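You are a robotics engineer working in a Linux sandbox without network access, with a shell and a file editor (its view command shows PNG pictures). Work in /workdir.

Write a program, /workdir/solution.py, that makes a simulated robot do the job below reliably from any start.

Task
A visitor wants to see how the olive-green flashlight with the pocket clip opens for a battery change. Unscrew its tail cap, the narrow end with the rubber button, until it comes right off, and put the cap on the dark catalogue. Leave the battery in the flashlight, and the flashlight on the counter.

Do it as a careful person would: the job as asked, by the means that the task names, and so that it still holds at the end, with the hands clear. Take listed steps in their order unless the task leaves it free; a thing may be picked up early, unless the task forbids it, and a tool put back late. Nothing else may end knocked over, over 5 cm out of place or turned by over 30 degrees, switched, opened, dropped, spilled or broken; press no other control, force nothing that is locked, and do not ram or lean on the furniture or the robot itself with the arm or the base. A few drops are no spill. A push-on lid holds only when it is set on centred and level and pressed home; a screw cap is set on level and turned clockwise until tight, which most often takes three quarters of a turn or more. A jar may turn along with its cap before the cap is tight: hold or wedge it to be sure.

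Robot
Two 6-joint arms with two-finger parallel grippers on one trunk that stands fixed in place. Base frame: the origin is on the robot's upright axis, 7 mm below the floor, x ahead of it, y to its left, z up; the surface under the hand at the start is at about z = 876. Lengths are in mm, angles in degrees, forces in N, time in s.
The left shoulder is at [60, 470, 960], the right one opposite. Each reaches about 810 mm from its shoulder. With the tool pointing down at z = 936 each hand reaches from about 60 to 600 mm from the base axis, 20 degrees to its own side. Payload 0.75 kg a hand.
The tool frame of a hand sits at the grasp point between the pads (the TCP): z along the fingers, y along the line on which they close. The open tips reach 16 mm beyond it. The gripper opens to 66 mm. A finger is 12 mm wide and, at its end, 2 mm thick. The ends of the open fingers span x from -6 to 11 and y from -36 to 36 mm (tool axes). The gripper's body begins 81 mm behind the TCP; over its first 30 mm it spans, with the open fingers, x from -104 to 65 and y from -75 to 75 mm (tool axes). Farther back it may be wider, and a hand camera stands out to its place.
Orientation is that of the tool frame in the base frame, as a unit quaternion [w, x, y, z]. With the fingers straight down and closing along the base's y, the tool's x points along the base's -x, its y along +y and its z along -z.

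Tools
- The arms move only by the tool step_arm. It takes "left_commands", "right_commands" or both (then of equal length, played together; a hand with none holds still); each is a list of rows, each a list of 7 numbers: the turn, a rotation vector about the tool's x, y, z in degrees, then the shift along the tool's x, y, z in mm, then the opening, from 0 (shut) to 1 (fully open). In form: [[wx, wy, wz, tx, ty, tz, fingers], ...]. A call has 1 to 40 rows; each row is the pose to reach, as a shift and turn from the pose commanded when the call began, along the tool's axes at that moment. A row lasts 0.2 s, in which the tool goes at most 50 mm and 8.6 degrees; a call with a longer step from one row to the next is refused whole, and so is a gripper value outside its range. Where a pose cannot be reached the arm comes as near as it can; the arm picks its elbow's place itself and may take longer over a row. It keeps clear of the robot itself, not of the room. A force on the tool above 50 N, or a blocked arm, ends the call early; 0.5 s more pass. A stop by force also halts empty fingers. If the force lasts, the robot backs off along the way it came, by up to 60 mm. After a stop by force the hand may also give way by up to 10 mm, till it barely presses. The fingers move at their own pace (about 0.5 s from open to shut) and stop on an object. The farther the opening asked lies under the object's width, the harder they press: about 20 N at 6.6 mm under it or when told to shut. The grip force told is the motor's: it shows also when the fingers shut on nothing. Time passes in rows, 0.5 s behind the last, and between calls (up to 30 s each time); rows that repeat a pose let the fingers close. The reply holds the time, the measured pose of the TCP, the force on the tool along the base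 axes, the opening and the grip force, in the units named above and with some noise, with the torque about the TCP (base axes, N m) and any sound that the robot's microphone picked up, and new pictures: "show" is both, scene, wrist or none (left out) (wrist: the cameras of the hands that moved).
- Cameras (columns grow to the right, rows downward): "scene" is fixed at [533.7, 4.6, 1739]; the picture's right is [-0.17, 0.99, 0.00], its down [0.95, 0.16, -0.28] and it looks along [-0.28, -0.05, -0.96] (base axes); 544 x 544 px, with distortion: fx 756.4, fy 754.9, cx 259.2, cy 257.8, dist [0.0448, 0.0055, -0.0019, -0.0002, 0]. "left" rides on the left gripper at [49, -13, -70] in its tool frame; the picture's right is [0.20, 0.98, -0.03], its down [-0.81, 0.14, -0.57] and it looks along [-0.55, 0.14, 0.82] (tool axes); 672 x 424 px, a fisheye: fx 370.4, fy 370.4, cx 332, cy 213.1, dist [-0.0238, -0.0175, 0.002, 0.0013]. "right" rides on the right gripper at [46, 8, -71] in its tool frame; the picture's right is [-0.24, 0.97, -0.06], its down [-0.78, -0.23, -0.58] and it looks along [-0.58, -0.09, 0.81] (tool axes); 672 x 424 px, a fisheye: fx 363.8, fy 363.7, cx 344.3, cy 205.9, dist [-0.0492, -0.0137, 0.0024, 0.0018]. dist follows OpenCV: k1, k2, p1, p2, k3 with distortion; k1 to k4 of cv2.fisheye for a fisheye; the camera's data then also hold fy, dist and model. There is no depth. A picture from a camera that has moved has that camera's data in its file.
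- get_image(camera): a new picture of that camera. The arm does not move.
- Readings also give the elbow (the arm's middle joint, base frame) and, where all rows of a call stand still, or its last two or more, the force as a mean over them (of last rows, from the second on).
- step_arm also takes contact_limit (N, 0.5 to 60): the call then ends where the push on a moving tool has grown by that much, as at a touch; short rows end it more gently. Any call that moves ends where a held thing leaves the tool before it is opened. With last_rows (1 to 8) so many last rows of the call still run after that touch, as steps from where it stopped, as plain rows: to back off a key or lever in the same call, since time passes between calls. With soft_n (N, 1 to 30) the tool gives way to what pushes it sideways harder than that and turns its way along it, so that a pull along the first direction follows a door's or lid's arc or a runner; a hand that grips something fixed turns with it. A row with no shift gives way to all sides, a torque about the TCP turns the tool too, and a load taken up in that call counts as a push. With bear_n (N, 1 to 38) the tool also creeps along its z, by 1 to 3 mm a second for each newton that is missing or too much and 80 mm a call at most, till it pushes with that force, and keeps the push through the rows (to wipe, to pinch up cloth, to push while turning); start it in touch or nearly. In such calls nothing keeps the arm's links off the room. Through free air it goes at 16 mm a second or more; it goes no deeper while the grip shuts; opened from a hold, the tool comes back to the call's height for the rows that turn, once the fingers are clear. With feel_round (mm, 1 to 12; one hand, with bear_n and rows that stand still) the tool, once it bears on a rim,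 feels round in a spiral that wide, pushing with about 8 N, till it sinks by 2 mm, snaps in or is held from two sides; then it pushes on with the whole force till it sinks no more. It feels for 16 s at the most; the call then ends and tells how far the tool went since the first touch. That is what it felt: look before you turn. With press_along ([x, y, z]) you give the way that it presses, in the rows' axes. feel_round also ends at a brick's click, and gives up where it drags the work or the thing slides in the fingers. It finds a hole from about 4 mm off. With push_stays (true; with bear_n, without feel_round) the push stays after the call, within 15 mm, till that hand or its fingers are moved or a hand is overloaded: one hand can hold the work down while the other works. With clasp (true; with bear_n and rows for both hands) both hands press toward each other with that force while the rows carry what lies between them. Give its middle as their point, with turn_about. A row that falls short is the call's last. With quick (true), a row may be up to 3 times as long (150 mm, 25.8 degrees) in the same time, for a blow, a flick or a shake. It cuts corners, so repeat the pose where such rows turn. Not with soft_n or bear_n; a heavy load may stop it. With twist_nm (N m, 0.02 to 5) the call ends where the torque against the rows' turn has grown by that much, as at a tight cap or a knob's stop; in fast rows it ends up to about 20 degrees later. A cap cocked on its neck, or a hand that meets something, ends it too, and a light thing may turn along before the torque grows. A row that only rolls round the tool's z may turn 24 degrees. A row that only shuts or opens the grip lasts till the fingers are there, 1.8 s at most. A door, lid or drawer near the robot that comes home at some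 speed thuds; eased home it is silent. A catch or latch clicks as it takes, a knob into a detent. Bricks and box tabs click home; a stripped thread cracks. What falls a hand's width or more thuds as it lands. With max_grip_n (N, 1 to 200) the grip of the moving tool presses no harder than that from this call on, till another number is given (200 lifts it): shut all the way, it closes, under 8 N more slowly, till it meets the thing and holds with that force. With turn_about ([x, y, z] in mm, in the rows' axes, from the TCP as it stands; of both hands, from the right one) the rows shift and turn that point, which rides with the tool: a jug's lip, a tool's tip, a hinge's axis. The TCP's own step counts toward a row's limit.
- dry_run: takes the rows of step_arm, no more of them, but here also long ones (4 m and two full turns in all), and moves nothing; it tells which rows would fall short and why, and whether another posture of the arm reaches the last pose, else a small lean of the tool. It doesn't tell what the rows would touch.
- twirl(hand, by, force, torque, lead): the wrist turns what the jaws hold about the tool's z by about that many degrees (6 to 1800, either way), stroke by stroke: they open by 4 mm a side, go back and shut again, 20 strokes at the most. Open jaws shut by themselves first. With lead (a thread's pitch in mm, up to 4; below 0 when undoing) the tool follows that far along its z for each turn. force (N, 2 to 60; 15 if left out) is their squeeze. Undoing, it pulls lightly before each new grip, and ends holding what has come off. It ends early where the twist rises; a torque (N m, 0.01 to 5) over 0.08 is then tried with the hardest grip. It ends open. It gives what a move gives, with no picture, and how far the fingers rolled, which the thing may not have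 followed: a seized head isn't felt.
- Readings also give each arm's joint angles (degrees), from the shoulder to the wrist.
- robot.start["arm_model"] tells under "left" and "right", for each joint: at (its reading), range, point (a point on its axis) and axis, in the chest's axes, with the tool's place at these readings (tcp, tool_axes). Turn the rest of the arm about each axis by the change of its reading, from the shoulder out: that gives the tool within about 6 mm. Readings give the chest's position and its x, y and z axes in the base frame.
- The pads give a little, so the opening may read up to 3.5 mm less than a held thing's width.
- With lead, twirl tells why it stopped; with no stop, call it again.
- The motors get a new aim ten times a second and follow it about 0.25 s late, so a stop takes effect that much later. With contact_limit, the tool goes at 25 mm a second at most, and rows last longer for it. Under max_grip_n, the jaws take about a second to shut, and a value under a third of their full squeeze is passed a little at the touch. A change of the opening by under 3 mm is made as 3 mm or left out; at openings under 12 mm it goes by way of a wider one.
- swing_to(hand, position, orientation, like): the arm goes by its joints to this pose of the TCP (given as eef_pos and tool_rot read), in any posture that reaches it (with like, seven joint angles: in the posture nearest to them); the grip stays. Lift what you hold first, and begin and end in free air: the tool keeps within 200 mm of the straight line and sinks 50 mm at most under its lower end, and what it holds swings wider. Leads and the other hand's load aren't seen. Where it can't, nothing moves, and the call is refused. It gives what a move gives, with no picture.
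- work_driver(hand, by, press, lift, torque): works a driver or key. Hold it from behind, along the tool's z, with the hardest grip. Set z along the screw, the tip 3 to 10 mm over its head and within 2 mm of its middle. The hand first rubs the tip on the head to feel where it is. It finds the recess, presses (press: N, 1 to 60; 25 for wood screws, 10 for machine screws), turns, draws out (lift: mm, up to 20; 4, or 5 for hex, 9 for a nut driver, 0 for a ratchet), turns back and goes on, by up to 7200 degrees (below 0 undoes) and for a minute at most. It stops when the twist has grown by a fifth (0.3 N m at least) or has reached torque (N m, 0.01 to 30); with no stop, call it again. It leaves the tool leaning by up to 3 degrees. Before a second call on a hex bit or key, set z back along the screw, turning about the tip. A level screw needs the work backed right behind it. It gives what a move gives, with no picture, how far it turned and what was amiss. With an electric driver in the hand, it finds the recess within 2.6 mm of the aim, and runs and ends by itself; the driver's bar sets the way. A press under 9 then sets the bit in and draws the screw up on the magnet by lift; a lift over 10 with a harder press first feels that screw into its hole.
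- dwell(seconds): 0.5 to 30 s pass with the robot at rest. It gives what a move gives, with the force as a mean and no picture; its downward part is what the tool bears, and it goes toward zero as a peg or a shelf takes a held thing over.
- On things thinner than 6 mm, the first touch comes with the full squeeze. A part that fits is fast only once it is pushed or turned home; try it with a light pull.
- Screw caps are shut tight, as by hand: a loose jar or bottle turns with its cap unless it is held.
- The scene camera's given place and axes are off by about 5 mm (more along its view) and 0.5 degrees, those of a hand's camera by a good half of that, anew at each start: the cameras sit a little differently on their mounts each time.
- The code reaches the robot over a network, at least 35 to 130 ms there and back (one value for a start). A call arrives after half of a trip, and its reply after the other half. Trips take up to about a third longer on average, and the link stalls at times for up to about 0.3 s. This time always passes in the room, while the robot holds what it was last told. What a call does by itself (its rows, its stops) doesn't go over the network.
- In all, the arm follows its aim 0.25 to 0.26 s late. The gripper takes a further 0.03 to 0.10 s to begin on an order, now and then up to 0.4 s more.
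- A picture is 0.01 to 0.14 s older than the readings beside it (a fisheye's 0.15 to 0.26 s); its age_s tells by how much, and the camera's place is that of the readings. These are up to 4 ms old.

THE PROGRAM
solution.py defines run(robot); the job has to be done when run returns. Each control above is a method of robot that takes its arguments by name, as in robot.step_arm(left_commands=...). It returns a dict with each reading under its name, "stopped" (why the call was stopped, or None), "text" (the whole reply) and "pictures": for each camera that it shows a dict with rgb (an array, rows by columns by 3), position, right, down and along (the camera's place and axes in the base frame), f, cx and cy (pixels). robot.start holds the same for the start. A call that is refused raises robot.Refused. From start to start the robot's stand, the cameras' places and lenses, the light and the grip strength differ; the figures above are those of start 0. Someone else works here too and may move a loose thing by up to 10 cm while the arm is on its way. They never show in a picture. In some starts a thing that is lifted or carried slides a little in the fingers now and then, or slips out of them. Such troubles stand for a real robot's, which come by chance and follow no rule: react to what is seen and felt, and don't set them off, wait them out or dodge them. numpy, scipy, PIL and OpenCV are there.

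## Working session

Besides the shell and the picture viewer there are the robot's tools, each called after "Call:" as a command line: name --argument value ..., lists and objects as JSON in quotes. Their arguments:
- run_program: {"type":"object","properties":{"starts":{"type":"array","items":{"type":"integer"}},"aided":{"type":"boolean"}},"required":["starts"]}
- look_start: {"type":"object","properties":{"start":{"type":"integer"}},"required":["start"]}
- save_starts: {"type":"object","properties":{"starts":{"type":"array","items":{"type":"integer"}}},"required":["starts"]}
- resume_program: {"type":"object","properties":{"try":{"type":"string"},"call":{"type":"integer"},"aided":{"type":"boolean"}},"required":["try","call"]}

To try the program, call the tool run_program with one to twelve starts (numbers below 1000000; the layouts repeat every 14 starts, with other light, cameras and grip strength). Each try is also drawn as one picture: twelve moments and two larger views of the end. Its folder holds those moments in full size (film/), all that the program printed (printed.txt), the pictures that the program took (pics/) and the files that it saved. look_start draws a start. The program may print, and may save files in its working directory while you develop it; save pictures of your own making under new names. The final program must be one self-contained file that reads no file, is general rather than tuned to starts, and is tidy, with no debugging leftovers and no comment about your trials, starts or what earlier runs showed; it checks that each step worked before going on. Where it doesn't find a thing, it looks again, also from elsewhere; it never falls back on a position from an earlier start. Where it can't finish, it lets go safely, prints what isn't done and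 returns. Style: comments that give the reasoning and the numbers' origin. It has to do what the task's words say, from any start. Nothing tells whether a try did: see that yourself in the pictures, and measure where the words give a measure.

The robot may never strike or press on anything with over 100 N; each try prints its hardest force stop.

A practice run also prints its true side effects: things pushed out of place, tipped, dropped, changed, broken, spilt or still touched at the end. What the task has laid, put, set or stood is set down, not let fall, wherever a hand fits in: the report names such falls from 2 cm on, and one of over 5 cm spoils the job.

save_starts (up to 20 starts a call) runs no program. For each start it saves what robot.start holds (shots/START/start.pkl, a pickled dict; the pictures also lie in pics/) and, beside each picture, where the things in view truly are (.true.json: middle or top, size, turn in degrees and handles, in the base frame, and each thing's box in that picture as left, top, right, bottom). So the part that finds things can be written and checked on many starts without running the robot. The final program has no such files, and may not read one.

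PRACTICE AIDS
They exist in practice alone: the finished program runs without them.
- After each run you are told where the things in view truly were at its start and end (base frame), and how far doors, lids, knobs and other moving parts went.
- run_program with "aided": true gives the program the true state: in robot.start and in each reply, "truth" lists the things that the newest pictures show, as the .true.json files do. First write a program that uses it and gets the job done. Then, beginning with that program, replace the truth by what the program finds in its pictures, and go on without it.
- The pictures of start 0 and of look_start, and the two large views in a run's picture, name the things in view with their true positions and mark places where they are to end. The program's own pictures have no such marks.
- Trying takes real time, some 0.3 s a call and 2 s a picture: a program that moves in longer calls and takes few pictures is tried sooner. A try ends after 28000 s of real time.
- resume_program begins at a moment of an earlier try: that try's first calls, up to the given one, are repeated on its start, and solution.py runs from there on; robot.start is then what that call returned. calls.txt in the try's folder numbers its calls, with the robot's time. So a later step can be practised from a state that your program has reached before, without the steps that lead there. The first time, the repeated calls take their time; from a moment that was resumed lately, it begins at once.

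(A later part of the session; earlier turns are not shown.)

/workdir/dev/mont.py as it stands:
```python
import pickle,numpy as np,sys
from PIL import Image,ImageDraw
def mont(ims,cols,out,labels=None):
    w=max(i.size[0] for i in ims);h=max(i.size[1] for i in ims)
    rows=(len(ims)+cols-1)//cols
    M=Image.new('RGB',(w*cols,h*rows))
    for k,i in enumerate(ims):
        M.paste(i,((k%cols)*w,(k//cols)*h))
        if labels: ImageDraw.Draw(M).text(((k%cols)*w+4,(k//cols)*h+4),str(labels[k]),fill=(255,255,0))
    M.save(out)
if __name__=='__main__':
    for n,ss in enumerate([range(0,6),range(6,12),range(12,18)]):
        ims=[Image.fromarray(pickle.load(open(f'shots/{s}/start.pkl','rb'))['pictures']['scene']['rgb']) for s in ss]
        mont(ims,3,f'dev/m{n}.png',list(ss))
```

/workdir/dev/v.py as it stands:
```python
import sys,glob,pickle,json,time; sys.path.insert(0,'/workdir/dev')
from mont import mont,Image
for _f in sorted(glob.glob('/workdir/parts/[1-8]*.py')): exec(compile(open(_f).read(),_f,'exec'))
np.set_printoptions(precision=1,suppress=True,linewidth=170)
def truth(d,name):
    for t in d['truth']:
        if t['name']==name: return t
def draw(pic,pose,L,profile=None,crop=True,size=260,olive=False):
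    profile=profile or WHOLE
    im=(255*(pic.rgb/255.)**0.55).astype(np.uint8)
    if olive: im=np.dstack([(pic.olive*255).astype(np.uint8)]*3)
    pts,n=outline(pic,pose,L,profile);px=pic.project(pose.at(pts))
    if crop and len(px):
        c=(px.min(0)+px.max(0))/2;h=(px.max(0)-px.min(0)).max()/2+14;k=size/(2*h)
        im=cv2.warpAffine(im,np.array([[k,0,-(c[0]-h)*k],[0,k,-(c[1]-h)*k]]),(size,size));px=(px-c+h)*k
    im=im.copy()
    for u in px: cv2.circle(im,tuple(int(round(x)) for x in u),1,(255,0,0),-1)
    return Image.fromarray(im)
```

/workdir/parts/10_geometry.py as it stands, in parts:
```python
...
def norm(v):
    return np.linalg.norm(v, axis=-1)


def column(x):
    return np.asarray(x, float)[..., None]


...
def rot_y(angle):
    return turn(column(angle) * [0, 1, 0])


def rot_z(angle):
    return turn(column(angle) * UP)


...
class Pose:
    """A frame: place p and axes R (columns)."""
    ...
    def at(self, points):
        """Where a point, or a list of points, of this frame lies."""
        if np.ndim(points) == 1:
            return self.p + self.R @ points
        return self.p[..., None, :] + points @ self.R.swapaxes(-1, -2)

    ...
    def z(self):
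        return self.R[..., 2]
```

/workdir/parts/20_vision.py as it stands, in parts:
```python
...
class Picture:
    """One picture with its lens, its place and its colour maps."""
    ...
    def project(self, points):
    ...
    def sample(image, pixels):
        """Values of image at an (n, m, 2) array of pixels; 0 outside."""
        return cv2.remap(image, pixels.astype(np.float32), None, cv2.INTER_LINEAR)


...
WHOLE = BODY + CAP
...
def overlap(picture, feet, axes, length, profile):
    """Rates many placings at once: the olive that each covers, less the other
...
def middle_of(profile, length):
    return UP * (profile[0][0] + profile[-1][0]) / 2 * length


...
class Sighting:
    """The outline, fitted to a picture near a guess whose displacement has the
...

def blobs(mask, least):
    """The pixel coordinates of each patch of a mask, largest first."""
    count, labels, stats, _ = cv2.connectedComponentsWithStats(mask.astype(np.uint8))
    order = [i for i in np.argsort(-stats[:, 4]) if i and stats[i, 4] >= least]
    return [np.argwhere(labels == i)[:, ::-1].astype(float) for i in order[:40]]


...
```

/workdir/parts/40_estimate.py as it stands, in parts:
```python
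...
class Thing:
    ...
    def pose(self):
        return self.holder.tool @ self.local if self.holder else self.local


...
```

```bash
cd /workdir && python3 - <<'E'
s=open('parts/20_vision.py').read()
i=s.index("def blobs(")
open('parts/20_vision.py','w').write(s[:i])
E
cat > parts/25_find.py <<'E'
# ---------------------------------------------------------------- finding things

def blobs(mask, least):
    """The pixel coordinates of each patch of a mask, largest first."""
    mask = cv2.morphologyEx(mask.astype(np.uint8), cv2.MORPH_CLOSE, np.ones((5, 5)))
    _, labels, stats, _ = cv2.connectedComponentsWithStats(mask)
    order = [i for i in np.argsort(-stats[:, 4]) if i and stats[i, 4] >= least]
    return [np.argwhere(labels == i)[:, ::-1].astype(float) for i in order[:30]]


def on_level(picture, pixels, z):
    """Where the rays of these pixels meet the height z."""
    rays = picture.rays(pixels)
    return picture.pose.p + rays * column((z - picture.pose.p[2]) / np.minimum(rays[:, 2], -0.05))


def spot(picture, length, profile, levels, lying=False):
    """Sightings of olive things of this shape that rest on one of these heights."""
    middle = middle_of(profile, length)
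    radii = np.array(profile)[:, 1] * length
    rots, rise = [np.eye(3)], middle[2]
    if lying:
        rots, rise = rot_z(np.arange(0, 360, 10)) @ rot_y(90), radii.max()
    found = []
    for pixels in blobs(picture.olive > 0.5, 60):
        centres = on_level(picture, pixels.mean(0), np.asarray(levels) + rise)
        poses = Pose(np.repeat(centres, len(rots), 0), np.tile(rots, (len(centres), 1, 1))) @ Pose(-middle)
        score, area = overlap(picture, poses.p, poses.z, length, profile)
        shared = (score + 0.6 * area) / 1.6
        likeness = shared / (area + len(pixels) / picture.data["f"] ** 2 - shared)
        best = np.argmax(likeness)
        if likeness[best] > 0.3:
            guess = Pose(poses.p[best], poses.R[best])
            sight = guess.at(middle) - picture.pose.p
            depth = np.r_[sight / sight[2] * (np.ptp(levels) / 6 + 3), 0, 0]
            doubt = np.diag(np.square([8.0, 8, 8, 4, 4])) + np.outer(depth, depth)
            found.append(Sighting(picture, guess, doubt, length, profile))
    return [sighting for sighting in found if sighting.sound]


def bottle_places(picture, counter, length):
    """Where water bottles stand. They are clear, but their lids are bright yellow,
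    0.22 flashlight lengths wide, and 1.5 such lengths over the counter."""
    yellow = (picture.yellow > 0.4) & (picture.light > 70) & (picture.green > -0.4)
    places = []
    for pixels in blobs(yellow, 40):
        place = on_level(picture, pixels.mean(0), counter + 1.5 * length)[0]
        sight = place - picture.pose.p
        sides = np.sort(cv2.minAreaRect(np.float32(pixels))[1]) * norm(sight) / picture.data["f"]
        if sight[2] < -0.35 * norm(sight) and sides[0] > 0.11 * length and sides[1] < 0.4 * length:
            places.append(place[:2])
    return places


def catalogue_outline(picture, level, near, length):
    """The part of the catalogue's dark green cover that the picture shows, as a
    convex outline in the base's x and y, or None."""
    step = 3.0
    grid = np.arange(-480, 481, step)
    points = np.dstack(np.broadcast_arrays(near[0] + grid, near[1] + grid[:, None], level))
    pixels = picture.project(points)
    green, yellow, light = (picture.sample(image, pixels)
                            for image in (picture.green, picture.yellow, picture.light))
    title = (green > 0.2) & (yellow > -0.45) & (yellow < 0.03) & (light > 70)
    green, yellow = (cv2.GaussianBlur(image, (0, 0), 1.2) for image in (green, yellow))
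    cover = (green - yellow > 0.06) & (green > 0.03 - 0.5 * yellow) & (light > 18) & (light < 235)
    cover = cv2.morphologyEx(cover.astype(np.uint8), cv2.MORPH_OPEN, np.ones((5, 5)))
    for cells in blobs(cover, 0.25 * (length / step) ** 2):
        inside = tuple(cells.astype(int).T[::-1])
        hull = cv2.convexHull(np.float32(points[inside][:, :2]))
        # The cover measures about 1.1 by 1.6 flashlight lengths and has a teal title.
        short, long = np.sort(cv2.minAreaRect(hull)[1]) / length
        if 0.55 < short < 1.45 and long < 2.0 and title[inside].sum() > 8:
            return hull[:, 0].astype(float)
    return None


E
cat > dev/t_find.py <<'E'
exec(open('/workdir/dev/v.py').read())
ims=[];lab=[]
for run in sorted(glob.glob(sys.argv[1])):
    log=pickle.load(open(f'{run}/log.pkl','rb'))
    T={}
    for tag,d,_ in log:
        for t in d.get('truth',[]): T[(t['name'],tuple(t['centre']))]=t
    b=[t for (n,c),t in T.items() if n=='slim clip flashlight'][0];L=b['size'][2]/0.824;foot=np.array([*b['centre'][:2],b['foot_top_z'][0]])
    lids=[c[:2] for (n,c),t in T.items() if n=='lid'];cat=[t for (n,c),t in T.items() if n=='bound catalogue']
    t0=time.time();out=[];false=[]
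    im=np.zeros((400,400,3),np.uint8);P=lambda p:tuple(int(v) for v in (200-(np.array(p[:2])-foot[:2])[::-1]/3))
    for c in lids: cv2.circle(im,P(c),11,(255,255,255),1)
    for c in cat[:1]:
        cv2.polylines(im,[np.array([P(np.array(c['centre'])+rot_z(c['yaw'])@(np.array(c['size'])*k/2)) for k in([1,1,0],[1,-1,0],[-1,-1,0],[-1,1,0])])],True,(255,255,255),2)
    cv2.circle(im,P(foot),5,(255,0,0),1)
    for tag,d,_ in log:
        for cam,c in d['pictures'].items():
            pic=Picture(c)
            for s in spot(pic,140,WHOLE,np.arange(800,1061,20)):
                e=s.pose.p-foot
                (out if norm(e)<120 else false).append(f'{cam[0]}{tag[:-2]} {s.support:.2f}/{s.cover:.2f} {e.round().astype(int)}')
            col={'l':(0,255,0),'r':(0,160,255),'s':(255,255,0)}[cam[0]]
            for p in bottle_places(pic,foot[2],L): cv2.circle(im,P(p),2,col,-1)
            h=catalogue_outline(pic,foot[2]+9,foot,L)
            if h is not None: cv2.polylines(im,[np.array([P(p) for p in h])],True,col,1)
    print(run[5:],f'{time.time()-t0:.1f}s',' | '.join(out),'\n    FALSE' if false else '',*false)
    ims.append(Image.fromarray(im));lab.append(run)
mont(ims,4,'dev/m0.png',lab)
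E
python3 dev/t_find.py 'runs/015_*'
```

```text
015_start10 3.8s l 0.73/0.70 [ -3 -69 -35] | l 0.71/0.73 [ -9 -43 -48] | l 0.81/0.71 [ -1 -36 -86] | r 0.80/0.82 [  8  78 -43] | r 0.82/0.81 [  3  53 -52] | r 0.83/0.77 [  5  35 -81] | ssce 0.95/0.88 [ 12 -14 -75] 
    FALSE r 0.60/0.68 [-241 -193   57]
015_start11 1.1s l 0.64/0.80 [ 28 -63 -79] | l 0.70/0.78 [ 22 -25 -32] | l 0.75/0.74 [ 30 -21 -38] | r- 0.93/0.64 [ 43  75 -18] | r 0.97/0.76 [ 21  61 -59] | r 0.84/0.70 [  5  33 -55] | r 0.86/0.70 [ -4   8 -46] | ssce 0.97/0.88 [  1  11 -41] 
015_start12 1.9s l 0.77/0.77 [ 46 -57  -7] | l 0.80/0.78 [ 31 -53 -20] | l 0.78/0.84 [ 17 -35 -31] | r 0.77/0.86 [-18  15 -72] | r 0.84/0.82 [  9  12 -70] | r 0.85/0.83 [ 25   9 -36] | ssce 0.96/0.86 [  6   2 -25] 
    FALSE r 0.57/0.45 [-248  143 -110]
015_start14 0.8s l 0.72/0.73 [ -7 -45 -42] | l 0.72/0.78 [  5 -50 -57] | l 0.68/0.72 [ 13 -32 -49] | r 0.71/0.70 [ 17 -17 -35] | r 0.82/0.73 [ 47  -7 -48] | ssce 0.97/0.88 [  4   4 -49] 
    FALSE r 0.79/0.89 [  23   65 -158]
015_start15 2.8s l 0.78/0.78 [ 10  -4 -84] | l 0.84/0.76 [ 45   3 -98] | l 0.76/0.63 [ 64   9 -47] | r- 0.90/0.74 [ 32  65 -50] | r 0.81/0.82 [ 34  78 -65] | r 0.82/0.78 [ 21  53 -51] | r 0.77/0.76 [ 12  40 -36] | ssce 0.96/0.94 [  6 -18 -49] 
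    FALSE l 0.48/0.46 [-378 -285  118]
015_start16 1.6s l-95 0.88/0.72 [ 28 -18  -2] | l-65 0.87/0.72 [ 23 -24   9] | l-35 0.43/0.47 [  9 -11 -37] | ssce 0.85/0.74 [  8 -30  60] 
    FALSE l55 0.61/0.47 [ 784 -781 -405]
015_start17 3.3s l 0.78/0.77 [-25   5  22] | l 0.74/0.78 [-19  -7  32] | l 0.81/0.74 [-26 -21  42] | r 0.89/0.70 [-17  59 -25] | r 0.92/0.87 [-32   1  22] | r 0.75/0.81 [-32  19  11] | ssce 0.94/0.90 [-18 -20  86] 
015_start18 1.0s l- 0.87/0.74 [-16 -20  23] | ssce 0.87/0.86 [-17 -34  85] 
015_start19 2.6s r-95 0.48/0.61 [ 7  1 23] | r-65 0.83/0.77 [15 17 34] | ssce 0.81/0.76 [ 9 13 12] 
    FALSE r-5 0.45/0.45 [ -84  -92 -210] ssce 0.66/0.53 [-658  571  -35]
015_start20 0.6s l 0.79/0.78 [-7  2 42] | r 0.88/0.75 [25 52 24] | ssce 0.79/0.63 [ 10 -28  87] 
    FALSE l 0.45/0.75 [ 136  119 -130]
015_start22 1.5s r-65 0.67/0.79 [17 -1 22] | ssce 0.78/0.79 [ 7 27 38] 
    FALSE l 0.54/0.45 [   7 -224 -149]
015_start9 3.8s l 0.75/0.69 [ 13 -77 -26] | r- 0.62/0.70 [ 13 -11  32] | r 0.79/0.81 [ 2 13 36] | ssce 0.70/0.78 [ 7 29 43] 
```

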